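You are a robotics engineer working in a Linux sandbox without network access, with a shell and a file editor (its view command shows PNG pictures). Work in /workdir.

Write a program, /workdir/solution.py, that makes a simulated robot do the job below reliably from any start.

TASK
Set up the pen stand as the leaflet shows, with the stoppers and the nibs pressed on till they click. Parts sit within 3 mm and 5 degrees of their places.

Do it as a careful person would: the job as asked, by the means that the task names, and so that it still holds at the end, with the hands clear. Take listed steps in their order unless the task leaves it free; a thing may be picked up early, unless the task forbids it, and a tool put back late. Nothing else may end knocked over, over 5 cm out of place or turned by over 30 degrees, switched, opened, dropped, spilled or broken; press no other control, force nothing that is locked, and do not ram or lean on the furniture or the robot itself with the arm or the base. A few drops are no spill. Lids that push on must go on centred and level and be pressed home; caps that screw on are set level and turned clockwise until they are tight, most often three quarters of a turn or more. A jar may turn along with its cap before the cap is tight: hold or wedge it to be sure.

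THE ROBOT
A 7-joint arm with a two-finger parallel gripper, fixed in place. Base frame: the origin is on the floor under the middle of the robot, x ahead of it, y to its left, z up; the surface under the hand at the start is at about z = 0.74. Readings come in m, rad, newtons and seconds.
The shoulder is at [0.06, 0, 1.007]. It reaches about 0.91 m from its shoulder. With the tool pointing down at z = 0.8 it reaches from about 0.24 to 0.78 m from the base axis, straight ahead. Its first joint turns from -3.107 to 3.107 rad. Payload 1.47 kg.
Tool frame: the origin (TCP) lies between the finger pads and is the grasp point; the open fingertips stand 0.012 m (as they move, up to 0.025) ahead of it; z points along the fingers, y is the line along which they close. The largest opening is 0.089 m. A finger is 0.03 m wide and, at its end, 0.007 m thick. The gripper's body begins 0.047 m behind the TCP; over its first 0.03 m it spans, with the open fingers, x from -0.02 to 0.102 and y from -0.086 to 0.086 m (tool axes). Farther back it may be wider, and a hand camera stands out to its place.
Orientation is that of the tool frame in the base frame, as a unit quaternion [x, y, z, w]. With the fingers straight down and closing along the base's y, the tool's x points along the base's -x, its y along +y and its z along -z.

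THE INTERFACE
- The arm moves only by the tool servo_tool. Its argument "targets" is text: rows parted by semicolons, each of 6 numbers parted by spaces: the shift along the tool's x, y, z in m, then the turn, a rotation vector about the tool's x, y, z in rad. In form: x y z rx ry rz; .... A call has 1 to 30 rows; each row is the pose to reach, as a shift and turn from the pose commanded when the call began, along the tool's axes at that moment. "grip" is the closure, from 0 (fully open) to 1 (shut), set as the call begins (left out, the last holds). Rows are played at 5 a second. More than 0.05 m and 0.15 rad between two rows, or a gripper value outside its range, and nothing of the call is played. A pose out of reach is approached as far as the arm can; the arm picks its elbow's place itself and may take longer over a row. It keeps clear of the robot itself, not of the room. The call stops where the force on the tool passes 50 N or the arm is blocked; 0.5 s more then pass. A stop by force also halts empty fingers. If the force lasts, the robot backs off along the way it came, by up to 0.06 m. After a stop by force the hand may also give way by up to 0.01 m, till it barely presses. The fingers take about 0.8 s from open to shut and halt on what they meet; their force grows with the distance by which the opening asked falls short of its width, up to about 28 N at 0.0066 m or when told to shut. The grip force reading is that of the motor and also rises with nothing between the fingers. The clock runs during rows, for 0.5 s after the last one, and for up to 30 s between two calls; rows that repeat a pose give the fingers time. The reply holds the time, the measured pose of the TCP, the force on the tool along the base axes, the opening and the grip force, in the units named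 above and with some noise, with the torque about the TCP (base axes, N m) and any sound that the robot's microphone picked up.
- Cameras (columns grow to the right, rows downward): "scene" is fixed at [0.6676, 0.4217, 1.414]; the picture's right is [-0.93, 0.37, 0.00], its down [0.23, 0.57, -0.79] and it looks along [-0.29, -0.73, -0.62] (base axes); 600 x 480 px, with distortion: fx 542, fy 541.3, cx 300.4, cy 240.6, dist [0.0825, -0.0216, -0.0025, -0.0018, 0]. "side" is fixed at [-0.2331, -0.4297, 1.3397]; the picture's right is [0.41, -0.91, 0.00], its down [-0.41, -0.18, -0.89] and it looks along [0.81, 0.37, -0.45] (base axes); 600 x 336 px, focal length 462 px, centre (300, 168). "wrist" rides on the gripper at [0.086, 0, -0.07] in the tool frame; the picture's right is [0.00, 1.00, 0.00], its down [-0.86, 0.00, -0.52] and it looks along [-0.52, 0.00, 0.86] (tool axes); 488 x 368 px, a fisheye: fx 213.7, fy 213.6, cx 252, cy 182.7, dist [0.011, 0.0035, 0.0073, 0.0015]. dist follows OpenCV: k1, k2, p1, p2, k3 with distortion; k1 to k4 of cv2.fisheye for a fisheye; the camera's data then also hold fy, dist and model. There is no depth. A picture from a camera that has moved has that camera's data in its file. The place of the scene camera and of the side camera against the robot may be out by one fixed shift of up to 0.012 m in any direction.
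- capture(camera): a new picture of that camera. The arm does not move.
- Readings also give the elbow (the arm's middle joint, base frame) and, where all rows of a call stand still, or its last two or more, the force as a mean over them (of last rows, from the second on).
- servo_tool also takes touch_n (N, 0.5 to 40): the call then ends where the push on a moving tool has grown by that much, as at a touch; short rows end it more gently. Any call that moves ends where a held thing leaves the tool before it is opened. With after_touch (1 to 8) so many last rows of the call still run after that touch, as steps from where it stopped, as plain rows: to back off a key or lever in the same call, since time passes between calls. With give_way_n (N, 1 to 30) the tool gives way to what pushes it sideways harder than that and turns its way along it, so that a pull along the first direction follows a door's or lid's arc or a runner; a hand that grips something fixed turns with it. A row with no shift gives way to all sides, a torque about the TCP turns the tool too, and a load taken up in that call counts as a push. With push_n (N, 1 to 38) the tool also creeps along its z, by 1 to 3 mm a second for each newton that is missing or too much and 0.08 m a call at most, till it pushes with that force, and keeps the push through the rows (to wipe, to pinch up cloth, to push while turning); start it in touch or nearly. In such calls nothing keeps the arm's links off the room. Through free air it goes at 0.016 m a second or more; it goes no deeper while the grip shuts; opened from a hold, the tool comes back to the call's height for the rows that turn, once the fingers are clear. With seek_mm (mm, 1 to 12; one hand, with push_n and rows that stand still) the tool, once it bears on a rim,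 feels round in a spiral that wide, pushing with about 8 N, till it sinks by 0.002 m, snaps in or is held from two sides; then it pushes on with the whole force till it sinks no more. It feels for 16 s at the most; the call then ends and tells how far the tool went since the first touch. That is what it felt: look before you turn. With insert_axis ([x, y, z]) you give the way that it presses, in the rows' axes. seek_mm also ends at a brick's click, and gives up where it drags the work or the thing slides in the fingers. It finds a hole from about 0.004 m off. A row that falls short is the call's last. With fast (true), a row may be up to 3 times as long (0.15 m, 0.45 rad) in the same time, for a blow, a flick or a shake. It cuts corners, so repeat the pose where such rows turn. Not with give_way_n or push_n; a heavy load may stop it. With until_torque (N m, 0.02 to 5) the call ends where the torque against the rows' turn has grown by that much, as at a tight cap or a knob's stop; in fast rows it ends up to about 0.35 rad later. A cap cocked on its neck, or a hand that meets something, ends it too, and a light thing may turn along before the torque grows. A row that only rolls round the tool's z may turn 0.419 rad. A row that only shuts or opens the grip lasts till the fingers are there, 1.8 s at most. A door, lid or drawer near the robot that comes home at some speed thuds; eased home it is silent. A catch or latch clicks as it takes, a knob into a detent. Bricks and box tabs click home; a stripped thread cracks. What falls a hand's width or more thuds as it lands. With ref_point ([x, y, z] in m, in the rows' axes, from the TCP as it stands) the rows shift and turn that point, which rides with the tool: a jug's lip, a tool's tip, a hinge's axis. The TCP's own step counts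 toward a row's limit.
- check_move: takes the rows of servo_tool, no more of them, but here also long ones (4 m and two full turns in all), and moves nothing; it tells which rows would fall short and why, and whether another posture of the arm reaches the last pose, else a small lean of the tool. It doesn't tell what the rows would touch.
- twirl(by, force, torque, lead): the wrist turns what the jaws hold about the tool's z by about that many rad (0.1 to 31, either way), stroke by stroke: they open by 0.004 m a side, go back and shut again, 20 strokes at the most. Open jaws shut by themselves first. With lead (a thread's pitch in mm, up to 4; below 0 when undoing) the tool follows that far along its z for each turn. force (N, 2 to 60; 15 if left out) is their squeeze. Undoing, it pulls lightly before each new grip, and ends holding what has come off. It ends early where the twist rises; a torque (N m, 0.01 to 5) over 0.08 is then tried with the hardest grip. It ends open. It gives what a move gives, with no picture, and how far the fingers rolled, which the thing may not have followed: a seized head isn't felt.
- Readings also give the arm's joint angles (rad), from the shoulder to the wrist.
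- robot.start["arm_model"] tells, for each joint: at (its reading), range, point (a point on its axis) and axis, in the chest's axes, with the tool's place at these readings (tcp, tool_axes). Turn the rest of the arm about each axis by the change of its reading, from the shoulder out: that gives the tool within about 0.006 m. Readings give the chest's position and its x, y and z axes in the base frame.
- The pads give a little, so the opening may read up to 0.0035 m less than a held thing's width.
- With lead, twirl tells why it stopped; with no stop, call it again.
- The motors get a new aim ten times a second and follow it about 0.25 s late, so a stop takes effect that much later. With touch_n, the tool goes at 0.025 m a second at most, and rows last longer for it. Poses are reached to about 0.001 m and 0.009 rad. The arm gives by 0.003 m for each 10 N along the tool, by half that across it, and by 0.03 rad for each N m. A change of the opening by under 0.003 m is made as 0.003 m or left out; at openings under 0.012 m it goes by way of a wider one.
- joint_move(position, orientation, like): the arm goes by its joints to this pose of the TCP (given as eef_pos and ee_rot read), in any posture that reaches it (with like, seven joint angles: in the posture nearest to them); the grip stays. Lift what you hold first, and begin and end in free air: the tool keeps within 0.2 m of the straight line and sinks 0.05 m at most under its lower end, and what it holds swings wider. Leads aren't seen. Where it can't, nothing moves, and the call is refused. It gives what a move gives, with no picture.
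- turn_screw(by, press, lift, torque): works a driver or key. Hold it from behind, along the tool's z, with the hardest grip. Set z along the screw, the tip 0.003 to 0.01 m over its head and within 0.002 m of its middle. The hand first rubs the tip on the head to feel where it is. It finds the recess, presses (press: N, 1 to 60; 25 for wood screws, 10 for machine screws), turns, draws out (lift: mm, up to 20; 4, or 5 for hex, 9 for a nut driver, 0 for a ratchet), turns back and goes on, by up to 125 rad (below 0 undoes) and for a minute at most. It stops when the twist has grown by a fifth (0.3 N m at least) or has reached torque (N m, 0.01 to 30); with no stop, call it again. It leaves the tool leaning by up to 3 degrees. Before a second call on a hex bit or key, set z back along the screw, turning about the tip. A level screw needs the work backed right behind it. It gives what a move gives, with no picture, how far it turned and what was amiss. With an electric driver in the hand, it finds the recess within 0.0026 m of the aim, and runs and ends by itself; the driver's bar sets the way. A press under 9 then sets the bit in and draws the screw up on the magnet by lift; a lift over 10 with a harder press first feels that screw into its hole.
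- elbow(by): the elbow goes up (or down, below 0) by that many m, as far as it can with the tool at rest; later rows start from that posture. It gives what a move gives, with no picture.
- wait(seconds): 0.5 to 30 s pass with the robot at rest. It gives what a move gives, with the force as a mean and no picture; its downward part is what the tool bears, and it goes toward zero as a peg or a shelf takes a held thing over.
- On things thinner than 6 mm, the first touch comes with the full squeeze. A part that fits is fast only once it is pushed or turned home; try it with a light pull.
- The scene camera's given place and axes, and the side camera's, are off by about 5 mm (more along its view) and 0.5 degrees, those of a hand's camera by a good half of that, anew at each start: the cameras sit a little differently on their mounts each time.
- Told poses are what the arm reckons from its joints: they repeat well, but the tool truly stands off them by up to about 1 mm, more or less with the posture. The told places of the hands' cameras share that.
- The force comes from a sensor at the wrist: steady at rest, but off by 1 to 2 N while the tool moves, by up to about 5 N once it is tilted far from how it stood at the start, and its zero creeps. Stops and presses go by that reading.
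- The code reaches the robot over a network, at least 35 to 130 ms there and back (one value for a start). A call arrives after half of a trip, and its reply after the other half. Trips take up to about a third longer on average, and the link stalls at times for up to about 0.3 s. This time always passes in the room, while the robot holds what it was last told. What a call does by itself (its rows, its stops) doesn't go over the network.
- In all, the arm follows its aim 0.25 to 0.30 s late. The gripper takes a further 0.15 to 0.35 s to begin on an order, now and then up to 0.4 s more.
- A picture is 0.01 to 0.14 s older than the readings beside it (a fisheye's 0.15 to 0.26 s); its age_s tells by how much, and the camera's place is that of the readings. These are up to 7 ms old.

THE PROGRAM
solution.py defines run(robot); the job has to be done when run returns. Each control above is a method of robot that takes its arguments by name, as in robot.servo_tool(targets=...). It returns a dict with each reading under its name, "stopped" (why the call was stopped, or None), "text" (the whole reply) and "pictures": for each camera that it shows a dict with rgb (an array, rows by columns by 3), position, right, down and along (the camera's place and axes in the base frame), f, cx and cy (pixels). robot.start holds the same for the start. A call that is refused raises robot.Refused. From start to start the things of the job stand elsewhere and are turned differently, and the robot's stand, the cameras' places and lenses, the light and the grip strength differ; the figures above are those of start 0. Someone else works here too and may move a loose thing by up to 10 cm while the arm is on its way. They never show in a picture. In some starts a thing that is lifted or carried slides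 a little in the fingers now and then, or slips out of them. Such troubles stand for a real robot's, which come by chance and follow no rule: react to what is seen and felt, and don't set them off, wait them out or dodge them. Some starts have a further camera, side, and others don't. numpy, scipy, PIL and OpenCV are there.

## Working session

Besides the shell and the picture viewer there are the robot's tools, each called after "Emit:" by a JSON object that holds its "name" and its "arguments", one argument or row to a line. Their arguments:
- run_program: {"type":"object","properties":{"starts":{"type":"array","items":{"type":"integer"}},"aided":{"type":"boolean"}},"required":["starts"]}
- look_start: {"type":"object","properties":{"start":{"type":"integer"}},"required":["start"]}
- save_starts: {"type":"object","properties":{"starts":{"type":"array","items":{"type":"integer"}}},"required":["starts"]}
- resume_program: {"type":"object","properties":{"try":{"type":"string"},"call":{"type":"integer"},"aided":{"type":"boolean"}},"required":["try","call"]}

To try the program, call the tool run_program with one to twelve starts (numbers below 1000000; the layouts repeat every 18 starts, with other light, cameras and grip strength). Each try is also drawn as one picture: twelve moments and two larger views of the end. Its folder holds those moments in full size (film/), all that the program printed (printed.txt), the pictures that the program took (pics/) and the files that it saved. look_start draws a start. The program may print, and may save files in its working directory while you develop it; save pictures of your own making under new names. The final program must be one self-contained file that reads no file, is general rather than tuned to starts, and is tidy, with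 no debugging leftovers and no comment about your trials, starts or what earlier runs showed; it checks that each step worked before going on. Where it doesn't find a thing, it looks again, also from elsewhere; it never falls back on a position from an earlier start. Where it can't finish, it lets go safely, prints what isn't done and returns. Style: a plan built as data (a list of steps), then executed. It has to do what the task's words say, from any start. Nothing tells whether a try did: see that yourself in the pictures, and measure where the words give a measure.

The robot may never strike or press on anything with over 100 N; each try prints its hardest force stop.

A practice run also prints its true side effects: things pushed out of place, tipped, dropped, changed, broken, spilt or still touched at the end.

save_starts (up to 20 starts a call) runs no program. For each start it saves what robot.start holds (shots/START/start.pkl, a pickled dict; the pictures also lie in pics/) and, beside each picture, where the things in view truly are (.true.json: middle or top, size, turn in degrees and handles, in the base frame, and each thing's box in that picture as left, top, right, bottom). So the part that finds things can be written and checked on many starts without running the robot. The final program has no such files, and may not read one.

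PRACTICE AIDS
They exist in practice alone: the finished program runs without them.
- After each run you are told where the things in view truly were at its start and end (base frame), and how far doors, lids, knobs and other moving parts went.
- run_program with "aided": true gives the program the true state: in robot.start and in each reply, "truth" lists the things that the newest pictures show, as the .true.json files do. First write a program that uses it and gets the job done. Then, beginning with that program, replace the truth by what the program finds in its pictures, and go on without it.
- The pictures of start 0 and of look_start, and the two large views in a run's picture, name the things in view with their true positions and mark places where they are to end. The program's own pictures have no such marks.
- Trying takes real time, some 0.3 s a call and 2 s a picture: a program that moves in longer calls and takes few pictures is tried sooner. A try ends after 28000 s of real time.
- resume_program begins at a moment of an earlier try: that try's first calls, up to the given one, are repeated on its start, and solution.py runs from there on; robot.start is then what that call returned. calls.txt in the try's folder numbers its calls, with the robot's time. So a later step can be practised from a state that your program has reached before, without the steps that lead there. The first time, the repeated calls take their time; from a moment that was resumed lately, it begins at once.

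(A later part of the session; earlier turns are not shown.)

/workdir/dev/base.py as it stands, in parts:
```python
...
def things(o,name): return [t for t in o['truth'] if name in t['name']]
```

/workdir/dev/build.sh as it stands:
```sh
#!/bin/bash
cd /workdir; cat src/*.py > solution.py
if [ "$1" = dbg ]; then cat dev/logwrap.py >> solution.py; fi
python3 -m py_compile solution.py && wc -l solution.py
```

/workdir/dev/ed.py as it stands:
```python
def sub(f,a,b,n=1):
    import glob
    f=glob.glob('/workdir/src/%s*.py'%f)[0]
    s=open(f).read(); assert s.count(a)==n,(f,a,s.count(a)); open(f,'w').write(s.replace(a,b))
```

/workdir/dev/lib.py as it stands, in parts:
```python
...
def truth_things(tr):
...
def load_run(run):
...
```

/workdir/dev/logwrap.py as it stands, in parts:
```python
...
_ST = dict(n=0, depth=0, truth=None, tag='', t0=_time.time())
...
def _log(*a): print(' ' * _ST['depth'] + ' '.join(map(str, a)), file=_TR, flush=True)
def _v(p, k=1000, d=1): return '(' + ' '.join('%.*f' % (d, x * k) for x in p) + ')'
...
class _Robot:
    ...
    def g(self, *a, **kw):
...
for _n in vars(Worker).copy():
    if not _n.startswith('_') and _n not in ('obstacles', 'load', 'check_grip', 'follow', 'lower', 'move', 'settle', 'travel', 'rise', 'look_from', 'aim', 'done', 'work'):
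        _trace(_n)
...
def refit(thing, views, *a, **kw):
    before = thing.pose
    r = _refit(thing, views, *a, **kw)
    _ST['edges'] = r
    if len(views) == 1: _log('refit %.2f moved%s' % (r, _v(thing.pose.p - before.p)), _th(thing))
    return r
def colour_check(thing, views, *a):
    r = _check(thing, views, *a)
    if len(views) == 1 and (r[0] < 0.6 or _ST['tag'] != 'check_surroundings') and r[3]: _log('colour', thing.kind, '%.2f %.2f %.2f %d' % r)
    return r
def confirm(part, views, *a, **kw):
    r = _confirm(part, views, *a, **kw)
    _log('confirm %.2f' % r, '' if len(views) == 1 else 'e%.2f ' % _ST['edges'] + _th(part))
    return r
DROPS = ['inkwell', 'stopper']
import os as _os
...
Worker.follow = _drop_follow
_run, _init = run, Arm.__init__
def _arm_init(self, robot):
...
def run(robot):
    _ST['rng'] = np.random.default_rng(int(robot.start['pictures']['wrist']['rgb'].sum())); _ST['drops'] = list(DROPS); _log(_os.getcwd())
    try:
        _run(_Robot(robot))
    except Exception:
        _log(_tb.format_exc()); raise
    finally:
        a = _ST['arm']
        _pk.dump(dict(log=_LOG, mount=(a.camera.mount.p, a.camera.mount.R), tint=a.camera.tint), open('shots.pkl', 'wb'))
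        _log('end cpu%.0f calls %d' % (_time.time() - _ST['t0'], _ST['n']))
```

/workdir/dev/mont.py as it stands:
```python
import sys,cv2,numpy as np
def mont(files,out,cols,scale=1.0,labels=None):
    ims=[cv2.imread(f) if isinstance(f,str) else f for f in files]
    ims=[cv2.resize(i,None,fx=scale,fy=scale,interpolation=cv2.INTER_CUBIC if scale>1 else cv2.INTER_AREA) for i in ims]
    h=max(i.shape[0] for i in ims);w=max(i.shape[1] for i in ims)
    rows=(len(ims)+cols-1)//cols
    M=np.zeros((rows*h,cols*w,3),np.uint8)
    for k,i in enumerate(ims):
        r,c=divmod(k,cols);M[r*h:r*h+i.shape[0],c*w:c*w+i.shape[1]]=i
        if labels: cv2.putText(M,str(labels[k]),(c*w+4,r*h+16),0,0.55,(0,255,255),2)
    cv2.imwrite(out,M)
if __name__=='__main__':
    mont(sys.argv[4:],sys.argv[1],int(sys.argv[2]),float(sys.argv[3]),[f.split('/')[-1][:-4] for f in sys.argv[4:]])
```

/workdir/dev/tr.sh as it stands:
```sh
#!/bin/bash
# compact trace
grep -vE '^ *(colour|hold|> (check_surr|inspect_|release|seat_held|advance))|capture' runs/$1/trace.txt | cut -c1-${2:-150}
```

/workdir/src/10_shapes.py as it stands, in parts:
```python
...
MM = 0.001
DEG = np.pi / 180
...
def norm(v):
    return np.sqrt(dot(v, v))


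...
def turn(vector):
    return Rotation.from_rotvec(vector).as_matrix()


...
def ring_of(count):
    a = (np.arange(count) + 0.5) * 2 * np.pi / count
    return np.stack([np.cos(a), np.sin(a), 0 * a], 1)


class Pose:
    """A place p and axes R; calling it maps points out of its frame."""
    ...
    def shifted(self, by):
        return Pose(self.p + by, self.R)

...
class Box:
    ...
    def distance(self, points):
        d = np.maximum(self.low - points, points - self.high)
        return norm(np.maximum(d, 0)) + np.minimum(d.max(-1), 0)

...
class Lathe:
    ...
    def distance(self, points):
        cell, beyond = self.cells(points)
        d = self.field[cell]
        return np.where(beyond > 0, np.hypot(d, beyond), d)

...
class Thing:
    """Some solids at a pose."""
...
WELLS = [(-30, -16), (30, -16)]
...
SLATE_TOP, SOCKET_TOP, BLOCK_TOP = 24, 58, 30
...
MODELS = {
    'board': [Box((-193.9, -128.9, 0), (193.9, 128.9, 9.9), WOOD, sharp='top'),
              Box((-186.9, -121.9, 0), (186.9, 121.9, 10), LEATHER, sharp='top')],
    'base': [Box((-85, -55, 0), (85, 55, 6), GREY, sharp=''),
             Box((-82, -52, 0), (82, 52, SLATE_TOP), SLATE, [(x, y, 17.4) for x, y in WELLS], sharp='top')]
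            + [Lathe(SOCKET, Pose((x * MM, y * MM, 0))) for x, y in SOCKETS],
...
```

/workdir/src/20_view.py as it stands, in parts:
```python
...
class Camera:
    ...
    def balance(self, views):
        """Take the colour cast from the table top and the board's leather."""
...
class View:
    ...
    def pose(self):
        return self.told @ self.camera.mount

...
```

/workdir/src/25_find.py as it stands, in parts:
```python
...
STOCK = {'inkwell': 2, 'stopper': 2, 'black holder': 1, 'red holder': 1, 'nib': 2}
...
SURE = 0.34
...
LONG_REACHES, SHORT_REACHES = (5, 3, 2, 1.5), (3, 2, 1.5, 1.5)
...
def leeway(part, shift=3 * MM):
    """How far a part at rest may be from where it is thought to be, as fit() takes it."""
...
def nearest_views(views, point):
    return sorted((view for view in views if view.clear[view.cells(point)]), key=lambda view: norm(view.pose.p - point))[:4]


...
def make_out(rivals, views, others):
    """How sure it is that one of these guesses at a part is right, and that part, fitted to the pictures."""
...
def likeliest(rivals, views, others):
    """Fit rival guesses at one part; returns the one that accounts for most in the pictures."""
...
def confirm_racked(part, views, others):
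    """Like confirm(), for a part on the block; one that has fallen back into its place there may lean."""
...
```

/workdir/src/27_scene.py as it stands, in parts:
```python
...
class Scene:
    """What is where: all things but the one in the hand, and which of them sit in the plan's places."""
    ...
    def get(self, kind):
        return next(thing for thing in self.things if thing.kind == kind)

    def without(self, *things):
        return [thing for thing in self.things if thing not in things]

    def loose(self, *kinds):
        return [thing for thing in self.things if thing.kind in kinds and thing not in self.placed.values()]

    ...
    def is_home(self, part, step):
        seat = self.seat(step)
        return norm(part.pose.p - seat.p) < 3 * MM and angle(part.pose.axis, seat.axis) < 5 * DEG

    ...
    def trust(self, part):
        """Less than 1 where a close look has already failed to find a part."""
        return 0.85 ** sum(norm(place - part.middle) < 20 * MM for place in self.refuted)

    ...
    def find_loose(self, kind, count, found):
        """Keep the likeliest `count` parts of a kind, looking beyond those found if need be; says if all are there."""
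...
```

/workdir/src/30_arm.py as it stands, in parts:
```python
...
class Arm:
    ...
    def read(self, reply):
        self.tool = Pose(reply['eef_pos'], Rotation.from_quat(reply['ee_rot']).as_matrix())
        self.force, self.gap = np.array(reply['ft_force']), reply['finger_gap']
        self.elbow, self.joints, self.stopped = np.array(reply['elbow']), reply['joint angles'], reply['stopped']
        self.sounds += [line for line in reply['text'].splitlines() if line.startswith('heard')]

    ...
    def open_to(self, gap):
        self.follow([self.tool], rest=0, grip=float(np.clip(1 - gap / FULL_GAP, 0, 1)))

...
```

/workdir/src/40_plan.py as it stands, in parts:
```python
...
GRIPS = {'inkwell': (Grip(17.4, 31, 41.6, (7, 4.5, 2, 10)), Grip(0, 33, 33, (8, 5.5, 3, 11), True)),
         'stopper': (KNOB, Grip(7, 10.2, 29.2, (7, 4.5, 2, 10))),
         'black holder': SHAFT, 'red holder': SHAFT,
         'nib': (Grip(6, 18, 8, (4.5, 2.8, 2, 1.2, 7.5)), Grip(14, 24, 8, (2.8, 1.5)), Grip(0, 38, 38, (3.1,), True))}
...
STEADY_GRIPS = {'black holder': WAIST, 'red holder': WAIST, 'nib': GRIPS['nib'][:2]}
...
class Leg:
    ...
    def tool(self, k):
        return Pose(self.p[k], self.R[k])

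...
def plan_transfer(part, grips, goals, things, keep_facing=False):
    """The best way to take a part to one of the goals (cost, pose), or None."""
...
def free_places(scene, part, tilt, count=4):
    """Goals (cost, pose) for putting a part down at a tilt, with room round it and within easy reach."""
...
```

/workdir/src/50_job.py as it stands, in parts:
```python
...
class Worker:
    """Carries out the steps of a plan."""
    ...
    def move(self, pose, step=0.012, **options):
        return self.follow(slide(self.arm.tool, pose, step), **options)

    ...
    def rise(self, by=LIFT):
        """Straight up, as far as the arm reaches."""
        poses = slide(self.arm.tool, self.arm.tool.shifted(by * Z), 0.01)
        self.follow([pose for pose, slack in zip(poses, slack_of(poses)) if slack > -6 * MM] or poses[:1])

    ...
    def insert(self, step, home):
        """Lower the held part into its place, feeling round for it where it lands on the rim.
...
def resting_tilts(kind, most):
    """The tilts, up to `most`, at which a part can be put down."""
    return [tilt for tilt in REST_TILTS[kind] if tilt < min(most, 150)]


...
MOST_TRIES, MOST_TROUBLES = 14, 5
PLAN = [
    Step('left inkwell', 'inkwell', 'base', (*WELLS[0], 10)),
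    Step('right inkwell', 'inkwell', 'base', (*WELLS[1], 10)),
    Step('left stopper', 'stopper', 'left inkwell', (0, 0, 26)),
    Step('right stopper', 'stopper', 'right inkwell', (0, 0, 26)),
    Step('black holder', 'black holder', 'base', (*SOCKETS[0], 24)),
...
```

View /workdir/runs/026_start173/film.png

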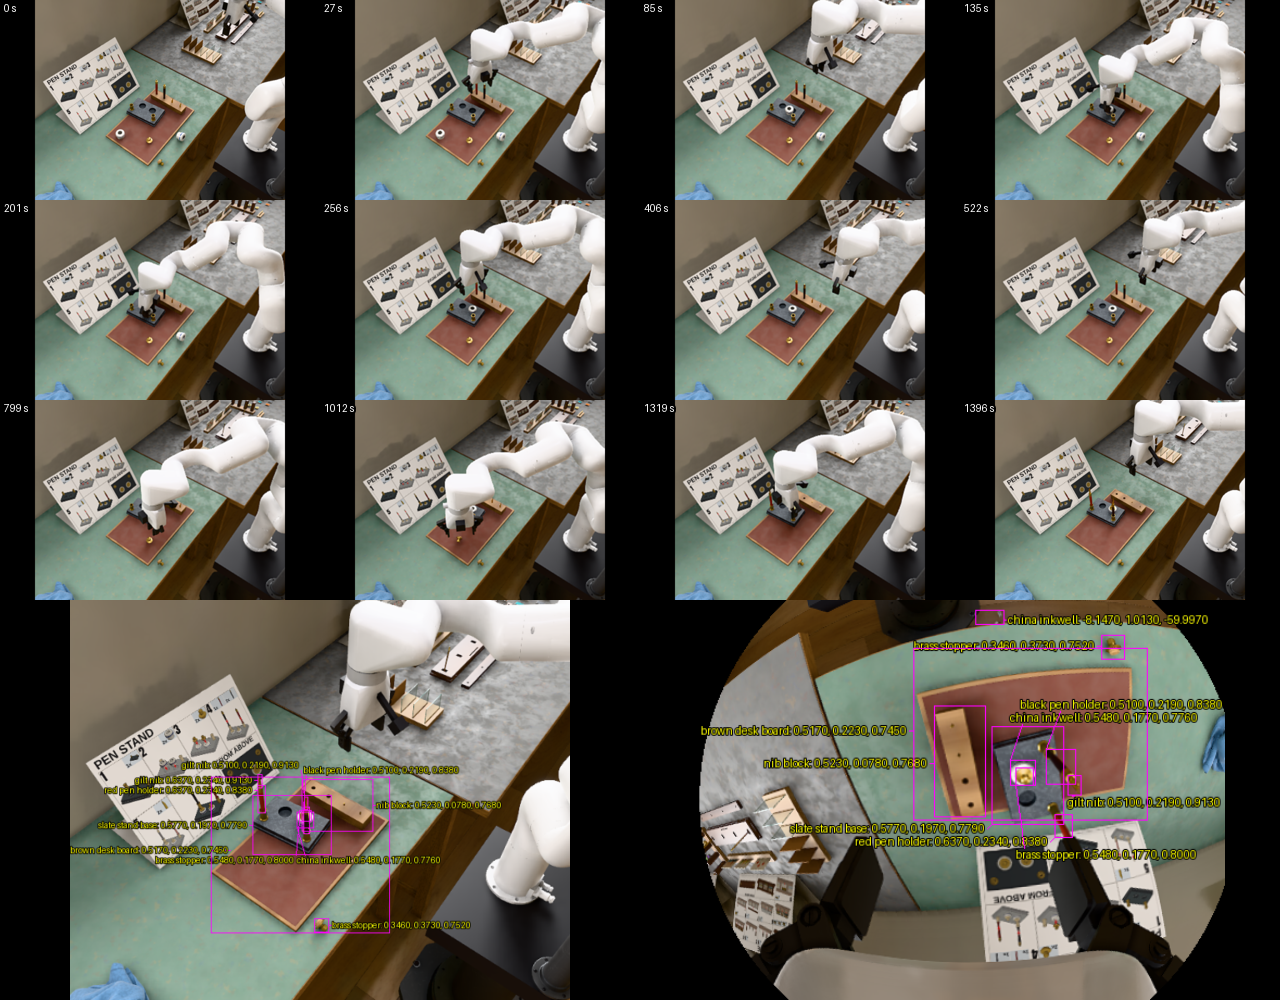

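```bash
cd /workdir && cat dev/k6.py && cat > /tmp/e.py <<'E'
import sys; sys.path.insert(0,'dev')
from ed import sub
sub('10','''    """A box between two corners (mm), with the round holes of its top face."""
''','''    """A box between two corners, with the round holes (x, y, radius, height of the floor) of its top face, all in mm."""
''')
sub('10','''        self.stuff, self.frame = stuff, frame
        size''','''        self.stuff, self.frame, self.holes = stuff, frame, np.array(holes) * MM
        size''')
sub('10',"for x, y, radius in holes:","for x, y, radius, _ in holes:")
sub('10','''        return norm(np.maximum(d, 0)) + np.minimum(d.max(-1), 0)
''','''        d = norm(np.maximum(d, 0)) + np.minimum(d.max(-1), 0)
        for x, y, radius, floor in self.holes:
            d = np.maximum(d, np.minimum(radius - norm(points[..., :2] - (x, y)), points[..., 2] - floor))
        return d
''')
sub('10',"[(x, y, 17.4) for x, y in WELLS]","[(x, y, 17.4, WELL_FLOOR) for x, y in WELLS]")
sub('10',"SLATE_TOP, SOCKET_TOP, BLOCK_TOP = 24, 58, 30","WELL_FLOOR, SLATE_TOP, BLOCK_TOP = 10, 24, 30")
sub('50',"[0], 10))","[0], WELL_FLOOR))"); sub('50',"[1], 10))","[1], WELL_FLOOR))")
sub('50',"[0], 24))","[0], SLATE_TOP))"); sub('50',"[1], 24))","[1], SLATE_TOP))")
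sub('25','''    if part.standing:
        return [shift, shift, 2e-4,''','''    if 5 * DEG < part.pose.tilt < 42 * DEG:
        return [shift, shift, 2 * MM, 0.05, 0.05, 1e-4], np.eye(3)
    if part.standing:
        return [shift, shift, 2e-4,''')
sub('25','''def confirm_racked(part, views, others):
    """Like confirm(), for a part on the block; one that has fallen back into its place there may lean."""
    sure = confirm(part, views, others)
    if not 0.1 < sure < 0.5:
        return sure
    leans = [Pose(R=turn(lean * DEG * way)) for lean in ((9, 18) if part.kind == 'nib' else (2, 4)) for way in ring_of(10)]
    refit(part, views, others, leeway(part), leans, SHORT_REACHES, margin=0.08)
    return confirm(part, views, others)
''','''def confirm_lodged(part, views, others, seated=False, nudges=()):
    """Like confirm(), for a part in a hole or on a peg; one that has fallen there may be cocked."""
    others, place = [thing for thing in others if thing is not part], part.pose
    sure = confirm(part, views, others, seated, nudges)
    if sure > 0.55 or sure < 0.1 and colour_check(part, views, others).contrast < 0.1:
        return sure
    rivals = [Thing(part.kind, place @ Pose(part.solids[0].high[0] * np.sin(lean * DEG) * Z, turn(lean * DEG * way)))
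              for lean in COCKED_TILTS[part.kind] for way in ring_of(10)]
    rival_sure, rival = make_out(rivals, views, others)
    if rival_sure < sure + 0.08:
        return sure
    part.pose = rival.pose
    return rival_sure
''')
sub('25',"TELLTALE = {","COCKED_TILTS = {'inkwell': (10, 20, 30), 'stopper': (10, 20, 32), 'black holder': (2, 4), 'red holder': (2, 4),\n                'nib': (9, 18)}\nTELLTALE = {")
sub('27','''        for step in plan:
''','''        found = []
        for step in plan:
''')
sub('27','''                sure = confirm(part, views, self.things + riders, True, facings) * self.trust(part)
                if sure > 0.27 and self.is_home(part, step):
                    self.place(part, step)
        wanted = {kind: count - sum(t.kind == kind for t in self.things) - (kind == in_hand) for kind, count in STOCK.items()}
        racked = self.racked(wanted)
        self.things += [part for _, part in racked]
        self.complete = all([self.find_loose(kind, wanted[kind], [r for r in racked if r[1].kind == kind]) for kind in STOCK])
''','''                sure = confirm_lodged(part, views, self.things + riders, True, facings) * self.trust(part)
                if sure > 0.27 and self.is_home(part, step):
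                    self.place(part, step)
                elif sure > SURE:
                    found.append((sure, part))
        wanted = {kind: count - sum(t.kind == kind for t in self.things) - (kind == in_hand) for kind, count in STOCK.items()}
        found += self.racked(wanted)
        self.things += [part for _, part in found]
        self.complete = all([self.find_loose(kind, wanted[kind], [f for f in found if f[1].kind == kind]) for kind in STOCK])
''')
sub('27',"confirm_racked(","confirm_lodged(")
sub('50','''        if self.part and abs(self.arm.gap - self.hold.width) > max(4 * MM, 0.25 * self.hold.width):
''','''        if self.part and (self.arm.lost_load or abs(self.arm.gap - self.hold.width) > max(4 * MM, 0.25 * self.hold.width)):
''')
sub('30','''    @property
    def heard_click''','''    @property
    def lost_load(self):
        return 'left the tool' in (self.stopped or '')

    @property
    def heard_click''')
E
python3 /tmp/e.py && grep -n SOCKET_TOP src/*.py; dev/build.sh dbg
```

```text
# regression: Scene() on logged surveys against truth
from lib import *
import itertools,time
def job(a):
    run,g=a
    V=load_run(run); V.cam.balance([V[g[0]]]); t0=time.time()
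    if g[0]<6: V.cam.mount=Pose()
    out=''
    for n in (5,9):
        views=[V[k] for k in g[:n]]
        try: S=Scene(PLAN,views)
        except Trouble as e: S=None; out+=' '+str(e)
        if S and S.complete or len(g)<=n: break
    if not S: return f'{run} #{g[0]} FAIL {out}'
    tr={(t['name'],tuple(np.round(t['centre'],2))):t for v in views for t in v.truth or []}
    T=[t for t in truth_things(tr.values()) if t.kind in STOCK]
    mine=[t for t in S.things if t.kind in STOCK]
    for t in T:
        c=np.array(t.truth['centre']); m=[u for u in mine if u.kind==t.kind and norm(u.middle-c)<.008]
        if not m: out+=' MISS %s%s t%d'%(t.kind,c,t.truth['tilt'])
        elif norm(m[0].middle-c)>.004 or abs(m[0].pose.tilt/DEG-t.truth['tilt'])>10: out+=' OFF %s%s t%d/%d'%(t.kind,((m[0].middle-c)*1000).round(1),m[0].pose.tilt/DEG,t.truth['tilt'])
    for u in mine:
        if T and not any(u.kind==t.kind and norm(u.middle-t.truth['centre'])<.008 for t in T): out+=' FALSE %s%s'%(u.kind,u.middle.round(3))
    return f'{run} #{g[0]} v{len(views)} placed{len(S.placed)-1} {"" if S.complete else "INCOMPLETE"} {time.time()-t0:.0f}s'+out
if __name__=='__main__':
    from multiprocessing import Pool
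    jobs=[]
    for pat in sys.argv[1:]:
      for r in sorted(glob.glob(f'runs/{pat}*/shots.pkl')):
        run=r.split('/')[1]; V=load_run(run); G=[[c['n'] for c in g] for tag,g in itertools.groupby(V.log,key=lambda c:c['tag']) if tag=='survey']
        G=[g for g in G if len(g)>=5]
        jobs+=[(run,g[:9]) for g in G[:2]+G[2:][-1:]]
    n=0
    for l in Pool(2).imap(job,jobs):
        n+=1
        if any(w in l for w in('MISS','OFF','FALSE','FAIL','INCOM')): print(l,flush=True)
    print(n,'surveys')
1929 solution.py
```

```bash
cd /workdir && sed -i "s/'aim', 'done', 'work')/'aim', 'done', 'work', 'look_for_board')/" dev/logwrap.py && sed -i "s/key=lambda c:c\['tag'\]) if tag=='survey'/key=lambda c:c['tag'] in ('survey','look_for_board')) if tag/; s/G\[:2\]+G\[2:\]\[-1:\]/G[:3]+G[3:][-1:]/" dev/k6.py && export OMP_NUM_THREADS=1 OPENBLAS_NUM_THREADS=1 && time python3 dev/k6.py 022 026
```

```text
Traceback (most recent call last):
  File "/workdir/dev/k6.py", line 30, in <module>
    run=r.split('/')[1]; V=load_run(run); G=[[c['n'] for c in g] for tag,g in itertools.groupby(V.log,key=lambda c:c['tag'] in ('survey','look_for_board')) if tag]
                           ~~~~~~~~^^^^^
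  File "/workdir/dev/lib.py", line 37, in load_run
    A=np.vstack([np.hstack([c['R'],np.eye(3)]) for c in L]); b=np.concatenate([c['position']-Pose(c['p'],c['R'])(CAMERA.p) for c in L])
ValueError: need at least one array to concatenate

real	0m1.322s
user	0m0.749s
sys	0m0.207s
```

```bash
cd /workdir && rm runs/022_start111/shots.pkl && export OMP_NUM_THREADS=1 OPENBLAS_NUM_THREADS=1 && time python3 dev/k6.py 022 026
```

```text
022_start116 #180 v9 placed4 INCOMPLETE 45s MISS black holder[ 0.025 -0.309  0.006] t89
022_start116 #423 v9 placed6 INCOMPLETE 42s MISS black holder[ 0.025 -0.309  0.006] t89 OFF nib[2.2 2.3 0. ] t0/19
022_start117 #334 v5 placed6  15s MISS nib[0.591 0.029 0.768] t35 FALSE nib[0.77  0.088 0.744]
026_start173 #29 v5 placed0  33s OFF inkwell[ 0.6 -5.2  1.6] t15/0
026_start173 #440 v9 placed6 INCOMPLETE 34s MISS inkwell[ -8.147   1.013 -59.997] t79
44 surveys
real	8m52.408s
user	16m49.689s
sys	0m4.798s
```

```bash
cd /workdir && cat > /tmp/e.py <<'E'
import sys; sys.path.insert(0,'dev')
from ed import sub
sub('25','''    rival_sure, rival = make_out(rivals, views, others)
    if rival_sure < sure + 0.08:
        return sure
''','''    rival = likeliest(rivals, nearest_views(views, part.middle), others)
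    rival_sure = confirm(rival, views, others)
    if rival_sure < sure + 0.08 or norm((rival.pose.p - place.p)[:2]) > 7 * MM:
        return sure
''')
E
python3 /tmp/e.py; cat > dev/k8.py <<'E'
# one survey with the lodged checks printed: RUN n0 [N]
from lib import *
import lib,itertools
def job(a):
    run,n0,N=a; out=[]
    V=load_run(run); ns=[c['n'] for c in V.log if c['n']>=n0][:N]; views=[V[n] for n in ns]; V.cam.balance(views[:1])
    f=lib.confirm_lodged; g=lib.confirm
    def lodged(part,*a):
        seen=[]
        def conf(p,*b,**k):
            r=g(p,*b,**k); seen.append('%.2f t%.0f %s'%(r,p.pose.tilt/DEG,(p.middle*1000).round(1))); return r
        lib.confirm=conf; r=f(part,*a); lib.confirm=g
        if len(seen)>1: out.append('   %s %s'%(part.kind,seen))
        return r
    lib.confirm_lodged=lodged
    S=Scene(PLAN,views); lib.confirm_lodged=f
    T=[t for t in truth_things({(t['name'],tuple(np.round(t['centre'],2))):t for v in views for t in v.truth or []}.values()) if t.kind in STOCK]
    for t in T:
        c=np.array(t.truth['centre']); m=min([u for u in S.things if u.kind==t.kind] or [S.things[0]],key=lambda u:norm(u.middle-c))
        if norm(m.middle-c)>.002 or abs(m.pose.tilt/DEG-t.truth['tilt'])>3 or 3<t.truth['tilt']<45: out.append('  %s %s t%d: err %s t%.0f'%(t.kind,c,t.truth['tilt'],((m.middle-c)*1000).round(1),m.pose.tilt/DEG))
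    return f'{run} #{n0} {S.complete}\n'+'\n'.join(out)
if __name__=='__main__':
    from multiprocessing import Pool
    for l in Pool(2).imap(job,[(a.split(':')[0],int(a.split(':')[1]),5) for a in sys.argv[1:]]): print(l,flush=True)
E
export OMP_NUM_THREADS=1 OPENBLAS_NUM_THREADS=1; python3 dev/k8.py 022_start116:423 026_start173:29 026_start163:28 026_start163:100
```

```text
022_start116 #423 False
   nib ['0.14 t0 [653.8  66.9 799. ]', '0.24 t23 [650.   72.9 797.7]']
   nib ['0.48 t0 [553.2  66.7 799. ]', '0.41 t8 [553.2  69.9 801.7]']
  black holder [ 0.025 -0.309  0.006] t89: err [551.5 522.5 739. ] t0
  nib [0.551 0.064 0.799] t19: err [2.2 2.7 0. ] t0
026_start173 #29 True
   inkwell ['0.14 t0 [550.5 178.9 776.4]', '0.33 t31 [552.3 187.  786.5]']
   nib ['0.19 t0 [598.9  78.8 799. ]', '0.23 t5 [596.5  79.6 798.9]']
   nib ['0.44 t0 [547.5  78.4 799. ]', '0.40 t4 [547.2  78.  799.8]']
026_start163 #28 True
   inkwell ['0.18 t0 [677.5 182.4 776.2]', '0.66 t28 [679.1 182.  784.6]']
   nib ['0.42 t0 [647.7  30.4 799. ]', '0.44 t5 [647.6  30.6 798.3]']
  inkwell [0.68  0.182 0.784] t28: err [-0.9  0.   0.6] t28
026_start163 #100 True
   inkwell ['0.45 t0 [675.4 122.7 776.4]', '0.38 t18 [675.4 124.5 779.6]']
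   inkwell ['0.23 t0 [678.3 182.3 776.4]', '0.66 t28 [679.4 182.  784.5]']
   nib ['0.20 t0 [698.1  30.5 799. ]', '0.24 t5 [697.5  30.8 799.4]']
   nib ['0.42 t0 [647.1  30.4 799. ]', '0.33 t21 [651.5  29.  798.6]']
  inkwell [0.68  0.182 0.784] t29: err [-0.6 -0.   0.5] t28
```

```bash
cd /workdir && cat > /tmp/e.py <<'E'
import sys; sys.path.insert(0,'dev')
from ed import sub
sub('25','''    rivals = [Thing(part.kind, place @ Pose(part.solids[0].high[0] * np.sin(lean * DEG) * Z, turn(lean * DEG * way)))
              for lean in COCKED_TILTS[part.kind] for way in ring_of(10)]
    rival = likeliest(rivals, nearest_views(views, part.middle), others)
''','''    rival, radius = Thing(part.kind, place), part.solids[0].high[0]
    leans = [Pose(radius * np.sin(lean * DEG) * Z, turn(lean * DEG * way))
             for lean in COCKED_TILTS[part.kind] for way in ring_of(10)]
    refit(rival, nearest_views(views, part.middle), others, COCKED, leans, SHORT_REACHES)
''')
sub('25',"        return [shift, shift, 2 * MM, 0.05, 0.05, 1e-4], np.eye(3)\n","        return COCKED\n")
sub('25',"NUDGES = [","COCKED = ([3 * MM, 3 * MM, 1 * MM, 0.02, 0.02, 1e-4], np.eye(3))\nNUDGES = [")
sub('25',"def leeway(part, shift=3 * MM):","def leeway(part):")
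sub('25',"        return [shift, shift, 2e-4, 2e-3, 2e-3, 0.05 if part.kind == 'nib' else 1e-4], np.eye(3)\n    across","        return [3 * MM, 3 * MM, 2e-4, 2e-3, 2e-3, 0.05 if part.kind == 'nib' else 1e-4], np.eye(3)\n    across")
sub('25',"return [shift, shift, height, 1e-3","return [3 * MM, 3 * MM, height, 1e-3")
E
python3 /tmp/e.py; export OMP_NUM_THREADS=1 OPENBLAS_NUM_THREADS=1; python3 dev/k8.py 022_start116:423 026_start173:29 026_start163:28 026_start163:100
```

```text
022_start116 #423 False
   nib ['0.14 t0 [653.8  66.9 799. ]', '0.19 t17 [656.3  72.3 799.9]']
   nib ['0.48 t0 [553.2  66.7 799. ]', '0.64 t18 [551.2  64.1 799.9]']
  black holder [ 0.025 -0.309  0.006] t89: err [551.5 522.5 739. ] t0
  nib [0.551 0.064 0.799] t19: err [0.2 0.1 0.9] t18
026_start173 #29 True
   inkwell ['0.14 t0 [550.5 178.9 776.4]', '0.32 t30 [552.  187.7 786.5]']
   nib ['0.19 t0 [598.9  78.8 799. ]', '0.22 t8 [598.2  78.8 800.5]']
   nib ['0.44 t0 [547.5  78.4 799. ]', '0.44 t1 [547.6  78.4 798.8]']
026_start163 #28 True
   inkwell ['0.18 t0 [677.5 182.4 776.2]', '0.61 t26 [679.8 182.3 784.1]']
   nib ['0.42 t0 [647.7  30.4 799. ]', '0.46 t1 [647.7  30.4 798.6]']
  inkwell [0.68  0.182 0.784] t28: err [-0.2  0.3  0.1] t26
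026_start163 #100 True
   inkwell ['0.45 t0 [675.4 122.7 776.4]', '0.46 t0 [675.4 122.7 776.7]']
   inkwell ['0.23 t0 [678.3 182.3 776.4]', '0.58 t25 [680.  182.1 784.4]']
   nib ['0.20 t0 [698.1  30.5 799. ]', '0.21 t1 [697.9  30.3 799. ]']
   nib ['0.42 t0 [647.1  30.4 799. ]', '0.41 t0 [647.1  30.4 798.9]']
  inkwell [0.68  0.182 0.784] t29: err [0.  0.1 0.4] t25
```

```bash
cd /workdir && python3 - <<'E'
s=open('dev/logwrap.py').read()
s=s.replace("DROPS = ['inkwell', 'stopper']","DROPS = []\nSEAT_DROPS = ['inkwell', 'inkwell', 'stopper', 'stopper', 'stopper']")
s=s.replace("_run, _init = run","""_insert = Worker.insert
def _drop_insert(self, step, home):
    if _ST['seat'] and _ST['seat'][0] in step.kind:
        _ST['seat'].pop(0); a = _ST['rng'].uniform(0, 6.28)
        self.move(self.arm.tool.shifted(_ST['rng'].uniform(2, 9) * MM * np.array([np.cos(a), np.sin(a), 0]) + _ST['rng'].uniform(0, 0.015) * Z))
        _log('INJECTED DROP', self.part.kind, _v(self.arm.tool.p - home.p))
        self.arm.open_to(self.hold.width + 0.012); self.rise()
    return _insert(self, step, home)
Worker.insert = _drop_insert
if SEAT_DROPS:
    PLAN = PLAN[:4] if 'holder' not in SEAT_DROPS else PLAN; MOST_TROUBLES = 6
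_run, _init = run""")
s=s.replace("_ST['drops'] = list(DROPS);","_ST['drops'] = list(DROPS); _ST['seat'] = list(SEAT_DROPS);")
open('dev/logwrap.py','w').write(s)
E
dev/build.sh dbg
```

```text
1944 solution.py
```

Emit:
{"name": "run_program", "arguments": {
  "starts": [180,183,185,201],
  "aided": true
}}

```text
start 180: the program ran to its end; ended at 728 s after 339 calls; force stops 0; side effects: none; picture: runs/027_start180/film.png
truly, at the start (base frame, m): slate stand base middle [0.592, -0.115, 0.779], turned 132.0 degrees; china inkwell middle [0.717, -0.08, 0.766], turned 95.0 degrees; black pen holder middle [0.453, -0.23, 0.82], turned 48.0 degrees; china inkwell middle [0.427, -0.035, 0.766], turned 60.0 degrees; red pen holder middle [0.49, -0.263, 0.82], turned 48.0 degrees; brass stopper middle [0.573, -0.245, 0.764], turned -41.0 degrees; gilt nib middle [0.379, -0.163, 0.799], turned -132.0 degrees; brass stopper middle [0.504, 0.003, 0.764], turned 4.0 degrees; gilt nib middle [0.416, -0.196, 0.799], turned -132.0 degrees; nib block middle [0.434, -0.213, 0.768], turned -132.0 degrees; brown desk board middle [0.528, -0.102, 0.745], turned -132.0 degrees; leaflet middle [0.741, -0.335, 0.873], turned -124.0 degrees
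truly, at the end (base frame, m): slate stand base middle [0.593, -0.115, 0.779], turned 132.0 degrees; china inkwell middle [0.624, -0.127, 0.776], turned 36.0 degrees; black pen holder middle [0.453, -0.23, 0.82], turned 48.0 degrees; china inkwell middle [0.584, -0.082, 0.776], turned 56.0 degrees; red pen holder middle [0.49, -0.263, 0.82], turned 48.0 degrees; brass stopper middle [0.624, -0.127, 0.8], turned -140.0 degrees; gilt nib middle [0.379, -0.163, 0.799], turned -132.0 degrees; brass stopper middle [0.584, -0.082, 0.8], turned 6.0 degrees; gilt nib middle [0.416, -0.196, 0.799], turned -132.0 degrees; brown desk board middle [0.528, -0.102, 0.745], turned -132.0 degrees; nib block middle [0.435, -0.213, 0.768], turned -132.0 degrees
Looking again: the inkwell is no longer between the fingers
Looking again: the inkwell is no longer between the fingers
Looking again: the stopper is no longer between the fingers
Looking again: the stopper is no longer between the fingers
Looking again: the stopper is no longer between the fingers
Looking again: the stopper is not where it was
Looking again: the right stopper is not seen in its place
The pen stand is set up.

start 183: the program ran to its end; ended at 756 s after 318 calls; force stops 0; side effects: none; picture: runs/027_start183/film.png
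truly, at the start (base frame, m): slate stand base middle [0.535, 0.233, 0.779], turned 7.0 degrees; china inkwell middle [0.382, 0.253, 0.766], turned -73.0 degrees; black pen holder middle [0.55, 0.141, 0.82], turned 100.0 degrees; china inkwell middle [0.483, 0.407, 0.766], turned -45.0 degrees; red pen holder middle [0.599, 0.149, 0.82], turned 100.0 degrees; brass stopper middle [0.396, 0.186, 0.764], turned -90.0 degrees; gilt nib middle [0.452, 0.124, 0.799], turned -80.0 degrees; brass stopper middle [0.426, 0.328, 0.764], turned -28.0 degrees; gilt nib middle [0.501, 0.133, 0.799], turned -80.0 degrees; brown desk board middle [0.496, 0.279, 0.745], turned -80.0 degrees; nib block middle [0.526, 0.137, 0.768], turned -80.0 degrees
truly, at the end (base frame, m): slate stand base middle [0.535, 0.233, 0.779], turned 7.0 degrees; china inkwell middle [0.504, 0.21, 0.785], turned 54.0 degrees; black pen holder middle [0.55, 0.141, 0.82], turned 100.0 degrees; china inkwell middle [0.566, 0.22, 0.776], turned -84.0 degrees; red pen holder middle [0.599, 0.149, 0.82], turned 100.0 degrees; brass stopper middle [0.566, 0.22, 0.8], turned -105.0 degrees; gilt nib middle [0.452, 0.124, 0.799], turned -80.0 degrees; brass stopper middle [0.426, 0.328, 0.764], turned -28.0 degrees; gilt nib middle [0.501, 0.133, 0.799], turned -80.0 degrees; nib block middle [0.525, 0.137, 0.768], turned -80.0 degrees; brown desk board middle [0.496, 0.279, 0.745], turned -80.0 degrees; leaflet middle [0.819, 0.191, 0.873], turned -94.0 degrees
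Looking again: the inkwell is no longer between the fingers
Looking again: the inkwell is no longer between the fingers
Looking again: the stopper is no longer between the fingers
Not done: left inkwell, left stopper

start 185: the program ran to its end; ended at 701 s after 335 calls; force stops 0; side effects: none; picture: runs/027_start185/film.png
truly, at the start (base frame, m): slate stand base middle [0.633, 0.28, 0.779], turned -62.0 degrees; china inkwell middle [0.491, 0.19, 0.766], turned 170.0 degrees; black pen holder middle [0.658, 0.051, 0.82], turned 97.0 degrees; china inkwell middle [0.497, 0.315, 0.766], turned 55.0 degrees; red pen holder middle [0.707, 0.057, 0.82], turned 97.0 degrees; brass stopper middle [0.506, 0.039, 0.764], turned 5.0 degrees; gilt nib middle [0.558, 0.04, 0.799], turned -83.0 degrees; brass stopper middle [0.557, 0.139, 0.764], turned -101.0 degrees; gilt nib middle [0.608, 0.046, 0.799], turned -83.0 degrees; clear pane middle [0.605, -0.445, 0.777], turned -90.0 degrees; clear pane middle [0.647, -0.445, 0.777], turned -90.0 degrees
truly, at the end (base frame, m): slate stand base middle [0.633, 0.28, 0.779], turned -62.0 degrees; china inkwell middle [0.632, 0.245, 0.776], turned 122.0 degrees; black pen holder middle [0.657, 0.051, 0.82], turned 97.0 degrees; china inkwell middle [0.605, 0.299, 0.776], turned -99.0 degrees; red pen holder middle [0.707, 0.057, 0.82], turned 97.0 degrees; brass stopper middle [0.632, 0.245, 0.8], turned 9.0 degrees; gilt nib middle [0.558, 0.04, 0.799], turned -83.0 degrees; brass stopper middle [0.605, 0.299, 0.8], turned -80.0 degrees; gilt nib middle [0.608, 0.045, 0.799], turned -83.0 degrees; nib block middle [0.633, 0.048, 0.768], turned -83.0 degrees; brown desk board middle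 [0.611, 0.192, 0.745], turned -83.0 degrees
Looking again: the inkwell is no longer between the fingers
Looking again: the inkwell is no longer between the fingers
Looking again: the stopper is no longer between the fingers
Looking again: the stopper is no longer between the fingers
Looking again: the stopper is no longer between the fingers
The pen stand is set up.

start 201: the program ran to its end; ended at 591 s after 287 calls; force stops 0; side effects: none; picture: runs/027_start201/film.png
truly, at the start (base frame, m): slate stand base middle [0.535, 0.233, 0.779], turned 7.0 degrees; china inkwell middle [0.382, 0.254, 0.766], turned -73.0 degrees; black pen holder middle [0.55, 0.141, 0.82], turned 100.0 degrees; china inkwell middle [0.483, 0.408, 0.766], turned -45.0 degrees; red pen holder middle [0.599, 0.15, 0.82], turned 100.0 degrees; brass stopper middle [0.395, 0.186, 0.764], turned -90.0 degrees; gilt nib middle [0.452, 0.124, 0.799], turned -80.0 degrees; brass stopper middle [0.426, 0.328, 0.764], turned -28.0 degrees; gilt nib middle [0.501, 0.133, 0.799], turned -80.0 degrees; clear pane middle [0.505, -0.395, 0.777], turned -90.0 degrees; clear pane middle [0.547, -0.395, 0.777], turned -90.0 degrees; clear pane middle [0.589, -0.395, 0.777], turned -90.0 degrees; backing board middle [0.63, -0.395, 0.777], turned -90.0 degrees; slotted pane stand middle [0.608, -0.395, 0.748], turned -90.0 degrees; backing board middle [0.672, -0.395, 0.777], turned -90.0 degrees; backing board middle [0.714, -0.395, 0.777], turned -90.0 degrees
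truly, at the end (base frame, m): slate stand base middle [0.534, 0.233, 0.779], turned 7.0 degrees; china inkwell middle [0.506, 0.213, 0.776], turned 104.0 degrees; black pen holder middle [0.55, 0.141, 0.82], turned 100.0 degrees; china inkwell middle [0.566, 0.22, 0.776], turned -85.0 degrees; red pen holder middle [0.599, 0.149, 0.82], turned 100.0 degrees; brass stopper middle [0.506, 0.213, 0.8], turned -93.0 degrees; gilt nib middle [0.451, 0.124, 0.799], turned -80.0 degrees; brass stopper middle [0.566, 0.22, 0.8], turned 71.0 degrees; gilt nib middle [0.501, 0.133, 0.799], turned -80.0 degrees; nib block middle [0.525, 0.137, 0.768], turned -80.0 degrees; brown desk board middle [0.496, 0.279, 0.745], turned -80.0 degrees; leaflet middle [0.819, 0.191, 0.873], turned -94.0 degrees
Looking again: the inkwell is no longer between the fingers
Looking again: the inkwell is no longer between the fingers
Looking again: the stopper is no longer between the fingers
Looking again: the stopper is no longer between the fingers
Looking again: the stopper is no longer between the fingers
The pen stand is set up.
```

```bash
cd /workdir && for r in 180 183 185 201; do echo == $r; grep -E "INJECTED|^ (inkwell|stopper).*\[|^> survey|^ ! " runs/027_start$r/trace.txt | grep -v "t0.[0-9] h-\?[0-9]* \[err([-0-9. ]*) t[01] " | cut -c1-110 | sed -E 's/ cpu.*//' | tr '\n' ';' | sed 's/ !  the [a-z]* is no longer between the fingers;//g; s/   INJECTED DROP/\nDROP/g'; echo; done; dev/tr.sh 027_start183 140 | awk '/> survey 2/{f=1} f' | grep -E "^ > take|refit.*inkwell|> insert|grip=1|check_seated|confirm|survey|^ !" | sed -E 's/ j\([^)]*\)//' | head -24
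```

```text
== 180
> survey 0;  INJECTED DROP inkwell (8.6 0.1 30.8);> survey 1; inkwell@(620.3 -126.8 784.5) t22.2 h130 [err(0.3 -0.8 0.5) t28 y87];  INJECTED DROP inkwell (-4.2 -1.4 30.9);> survey 2; inkwell@(627.6 -123.7 784.4) t25.9 h131 [err(-0.4 -0.7 0.4) t27 y89];  INJECTED DROP stopper (0.5 6.9 21.4);> survey 3; stopper@(624.6 -128.8 802.8) t9.9 h133 [err(0.6 -2.8 -3.2) t39 y-28];  INJECTED DROP stopper (-3.5 4.3 25.7);> survey 4;  INJECTED DROP stopper (6.5 -5.5 27.1);> survey 5; stopper@(597.7 -83.9 788.4) t37.2 h-71 [err(4.7 2.1 -18.6) t0 y-1]; !  the stopper is not where it was;> survey 6; stopper@(592.1 -85.5 807.9) t17.0 h131 [err(-0.9 0.5 0.9) t0 y-1]; !  the right stopper is not seen in its place;> survey 7; stopper@(583.0 -82.2 804.7) t20.7 h130 [err(1.0 -0.2 0.7) t18 y6];> survey 7;
== 183
> survey 0;  INJECTED DROP inkwell (-0.3 -3.9 29.8);> survey 1; inkwell@(506.0 217.5 783.3) t21.4 h6 [err(-0.0 0.5 -0.7) t28 y-85];  INJECTED DROP inkwell (1.9 5.1 33.2);> survey 2; inkwell@(503.6 210.6 785.8) t30.7 h-142 [err(0.6 0.6 0.8) t30 y54];  INJECTED DROP stopper (-1.7 6.7 25.8);> survey 3; inkwell@(504.2 210.5 785.6) t30.5 h-138 [err(0.2 0.5 0.6) t30 y54];> survey 3; inkwell@(504.6 210.2 785.9) t29.4 h4 [err(0.6 0.2 0.9) t29 y54];
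== 185
> survey 0;  INJECTED DROP inkwell (4.8 -6.2 27.5);> survey 1; inkwell@(603.1 302.9 784.1) t24.4 h-63 [err(0.1 -0.1 0.1) t26 y43];  INJECTED DROP inkwell (-2.1 6.4 33.6);> survey 2; inkwell@(606.6 296.0 784.3) t28.5 h-61 [err(-0.4 -0.0 0.3) t28 y170];  INJECTED DROP stopper (2.6 -0.2 31.4);> survey 3;  INJECTED DROP stopper (6.7 -0.0 28.6);> survey 4; stopper@(638.6 247.5 808.1) t17.1 h-63 [err(-1.4 -0.5 1.1) t0 y24];  INJECTED DROP stopper (0.4 -6.3 28.3);> survey 5; stopper@(678.6 276.0 785.9) t113.9 h-140 [err(0.6 1.0 -0.1) t114 y-122];> survey 5;
== 201
> survey 0;  INJECTED DROP inkwell (1.9 2.9 38.5);> survey 1; inkwell@(504.1 208.5 784.4) t23.3 h4 [err(0.1 -1.5 0.4) t27 y-80];  INJECTED DROP inkwell (4.0 -5.8 32.5);> survey 2; inkwell@(503.5 214.9 785.1) t28.6 h12 [err(-0.5 -1.1 1.1) t28 y-138];  INJECTED DROP stopper (-3.5 2.8 29.1);> survey 3;  INJECTED DROP stopper (6.6 -2.7 33.4);> survey 4; stopper@(570.7 217.2 805.4) t31.9 h-28 [err(-3.3 0.2 -1.6) t0 y-62];  INJECTED DROP stopper (-3.2 5.5 29.5);> survey 5;> survey 5;
> survey 2 cpu164
 confirm 0.27 e0.46 inkwell@(504.8 210.8 776.3) t0.0 h7 [err(1.8 0.8 -8.7) t30 y54]
 confirm 0.69 e0.82 inkwell@(503.6 210.6 785.8) t30.7 h-142 [err(0.6 0.6 0.8) t30 y54]
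 confirm 0.02 e0.27 inkwell@(567.8 220.3 776.3) t0.1 h7 [err(64.8 10.3 -8.7) t30 y54]
 confirm 0.26 e0.57 nib@(598.7 149.2 799.0) t0.0 h100 [err(97.7 16.2 0.0) t0 y-80]
 confirm 0.25 e0.58 nib@(596.6 151.3 799.3) t9.1 h99 [err(95.6 18.3 0.3) t0 y-80]
 confirm 0.39 e0.60 nib@(550.6 140.8 799.0) t0.0 h100 [err(49.6 7.8 -0.0) t0 y-80]
 confirm 0.41 e0.62 nib@(550.4 140.9 798.9) t1.1 h100 [err(49.4 7.9 -0.1) t0 y-80]
 confirm 0.02 e0.17 black holder@(501.7 131.0 820.5) t0.0 h100 [err(-48.3 -10.0 0.5) t0 y100]
 confirm 0.01 e0.17 red holder@(452.3 123.8 820.5) t0.0 h100 [err(-146.7 -25.2 0.5) t0 y100]
 confirm 0.60 e0.72 nib@(451.3 123.3 799.0) t0.0 h-80 [err(-0.7 -0.7 0.0) t0 y-80]
 confirm 0.61 e0.73 nib@(500.8 131.7 799.0) t0.0 h-81 [err(-0.2 -1.3 0.0) t0 y-80]
 confirm 0.78 e0.86 black holder@(550.2 140.5 820.4) t0.0 h-80 [err(0.2 -0.5 0.4) t0 y100]
 confirm 0.81 e0.86 red holder@(599.6 148.9 820.5) t0.0 h-80 [err(0.6 -0.1 0.5) t0 y100]
 confirm 0.67 e0.76 inkwell@(483.0 407.4 766.3) t0.0 h90 [err(0.0 0.4 0.3) t0 y-45]
 confirm 0.82 e0.85 stopper@(395.4 185.7 763.9) t0.0 h90 [err(0.4 -0.3 -0.1) t0 y-90]
 confirm 0.81 e0.85 stopper@(426.4 327.9 764.1) t0.0 h90 [err(0.4 -0.1 0.1) t0 y-28]
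 > take inkwell@(483.0 407.4 766.3) t0.0 h90 [err(0.0 0.4 0.3) t0 y-45] T(cost 1.6 pick (483.0 407.4 790.7)t180 place (480.0 428.6 790.8)t18
  refit 0.82 moved(-0.3 -0.2 0.1) inkwell@(482.7 407.2 766.4) t0.0 h90 [err(-0.3 0.2 0.4) t0 y-45]
  confirm 0.76 
  #78 t217 r1 grip=1 (483.1 407.8 791.8) lean0 F(0.0 0.4 0.3) gap42.0 gf28  
   refit 0.61 moved(0.3 -0.2 -0.1) inkwell@(482.1 407.2 811.5) t0.5 h90 [err(0.1 0.2 -0.5) t0 y-45]
   refit 0.79 moved(-0.0 0.0 0.6) inkwell@(480.3 428.7 811.5) t0.1 h92 [err(0.3 -0.3 0.5) t1 y-43]
  refit 0.77 moved(0.5 -0.1 0.1) inkwell@(480.5 428.7 766.5) t0.0 h92 [err(0.5 -0.3 0.5) t0 y-43]
```

```bash
cd /workdir && cat > /tmp/e.py <<'E'
import sys; sys.path.insert(0,'dev')
from ed import sub
sub('25',"""COCKED_TILTS = {'inkwell': (10, 20, 30), 'stopper': (10, 20, 32), 'black holder': (2, 4), 'red holder': (2, 4),
                'nib': (9, 18)}
""","""# How a part that falls on a hole or a peg may lodge there: its tilt, and how far its foot is ahead and raised (mm).
LODGINGS = {'inkwell': ((14, -1, 5), (28, -3, 9.5)), 'stopper': ((0, 4, 7), (0, 9, 7), (18, -2, 5), (38, -8, 9)),
            'black holder': ((2, 0, 0), (4, 0, 0)), 'red holder': ((2, 0, 0), (4, 0, 0)), 'nib': ((9, 0, 0.5), (18, 0, 1))}
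""")
sub('25','''    rival, radius = Thing(part.kind, place), part.solids[0].high[0]
    leans = [Pose(radius * np.sin(lean * DEG) * Z, turn(lean * DEG * way))
             for lean in COCKED_TILTS[part.kind] for way in ring_of(10)]
''','''    rival = Thing(part.kind, place)
    leans = [Pose((ahead * way + raised * Z) * MM, turn(tilt * DEG * np.cross(Z, way)))
             for tilt, ahead, raised in LODGINGS[part.kind] for way in ring_of(10)]
''')
sub('25',"norm((rival.pose.p - place.p)[:2]) > 7 * MM","norm((rival.middle - place.p)[:2]) > 14 * MM")
sub('27','''    def is_home(self''','''    def blockers(self, step):
        """The loose parts that are in the way at the step's place."""
        skin = self.seat(step)(MODELS[step.kind][0].skin(4 * MM))
        return [part for part in self.loose(*STOCK) if part.distance(skin).min() < 4 * MM]

    def is_home(self''')
sub('50','''        """A loose part for the step and what to do with it: into its place if it can go there, else nearer to upright."""
        seat = self.scene.seat(step)
        parts = sorted(self.scene.loose(step.kind), key=lambda part: (round(part.pose.tilt, 0), norm(part.pose.p - seat.p)))
        awkward = []
        for part in parts:
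            things = self.scene.without(part)
            upright = part.pose.tilt < 30 * DEG
            grips = (GRIPS if upright else STEADY_GRIPS).get(step.kind)
            if grips:
                transfer = plan_transfer(part, grips, [(0, seat)], things, keep_facing=upright and step.kind == 'nib')
                if transfer:
                    return part, transfer, True
            for tilt in resting_tilts(part.kind, part.pose.tilt / DEG + 15):
                transfer = plan_transfer(part, GRIPS[step.kind], free_places(self.scene, part, tilt), things)
''','''        """A loose part for the step and what to do with it: into its place if it can go there, else nearer to upright.

        Whatever lies in the way at that place comes first, then what lies close to it.
        """
        seat, awkward = self.scene.seat(step), []
        parts = self.scene.blockers(step)[:1] or self.scene.loose(step.kind)
        parts.sort(key=lambda part: norm(part.middle - seat.p) + round(part.pose.tilt) * (norm(part.middle - seat.p) > 0.05))
        for part in parts:
            things = self.scene.without(part)
            upright = part.pose.tilt < 35 * DEG
            grips = (GRIPS if upright else STEADY_GRIPS).get(part.kind)
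            if grips and part.kind == step.kind:
                transfer = plan_transfer(part, grips, [(0, seat)], things, keep_facing=upright and part.kind == 'nib')
                if transfer:
                    return part, transfer, True
            for tilt in resting_tilts(part.kind, part.pose.tilt / DEG + 15):
                transfer = plan_transfer(part, GRIPS[part.kind], free_places(self.scene, part, tilt), things)
''')
sub('50',"if k is None or self.part.kind != step.kind or step.name in self.scene.placed:","if k is None or self.part.kind != step.kind or step.name in self.scene.placed or self.scene.blockers(step):")
E
python3 /tmp/e.py; for r in 180 185 201; do grep -A3 -E "^> survey [3-7]" runs/027_start$r/trace.txt | grep capture | awk -v r=$r '{printf "027_start%s:%s ", r, substr($1,2)}'; done > /tmp/l.txt; cat /tmp/l.txt; export OMP_NUM_THREADS=1 OPENBLAS_NUM_THREADS=1; python3 dev/k8.py $(cat /tmp/l.txt) | grep -v "nib \['"
```

```text
027_start180:133 027_start180:162 027_start180:215 027_start180:233 027_start180:286 027_start180:327 027_start185:133 027_start185:187 027_start185:215 027_start185:322 027_start201:238 027_start201:274 027_start180 #133 True
   inkwell ['0.53 t0 [584.6 -82.3 776.5]', '0.53 t0 [584.5 -82.3 776.6]']
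   stopper ['0.28 t0 [ 625.  -127.7  800. ]', '0.73 t37 [ 624.1 -126.5  806.1]']
  stopper [ 0.624 -0.126  0.806] t39: err [ 0.1 -0.5  0.1] t37
027_start180 #162 True
   inkwell ['0.53 t0 [584.5 -82.2 776.4]', '0.53 t0 [584.5 -82.4 776.6]']
027_start180 #215 True
   inkwell ['0.43 t0 [584.6 -82.7 776.5]', '0.46 t1 [584.7 -82.9 777.1]']
   stopper ['0.20 t0 [583.5 -83.4 800. ]', '0.78 t0 [593.2 -85.7 807.1]']
027_start180 #233 True
   inkwell ['0.51 t0 [584.7 -82.5 776.5]', '0.52 t1 [584.7 -82.6 777.1]']
   stopper ['0.18 t0 [584.2 -82.4 800. ]', '0.79 t0 [593.2 -85.8 807.6]']
027_start180 #286 True
   stopper ['0.48 t0 [585.5 -82.4 800.1]', '0.83 t20 [582.9 -82.2 804.9]']
  stopper [ 0.582 -0.082  0.804] t18: err [ 0.9 -0.2  0.9] t20
027_start180 #327 True
027_start185 #133 True
   inkwell ['0.48 t0 [632.8 246.3 776.5]', '0.48 t1 [632.8 246.3 776.6]']
027_start185 #187 True
   inkwell ['0.50 t0 [632.7 246.2 776.4]', '0.50 t0 [632.8 246.2 776.5]']
   stopper ['0.19 t0 [631.4 247.6 799.9]', '0.82 t1 [640.4 248.2 807.3]']
027_start185 #215 True
   inkwell ['0.48 t0 [632.4 245.9 776.3]', '0.48 t0 [632.3 245.9 776.3]']
   black holder ['0.20 t0 [652.3  52.4 820.5]', '0.80 t0 [658.   51.3 820.5]']
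  nib [0.608 0.046 0.799] t0: err [-0.6 -0.3 -0.8] t9
027_start185 #322 True
027_start201 #238 True
027_start201 #274 True
```

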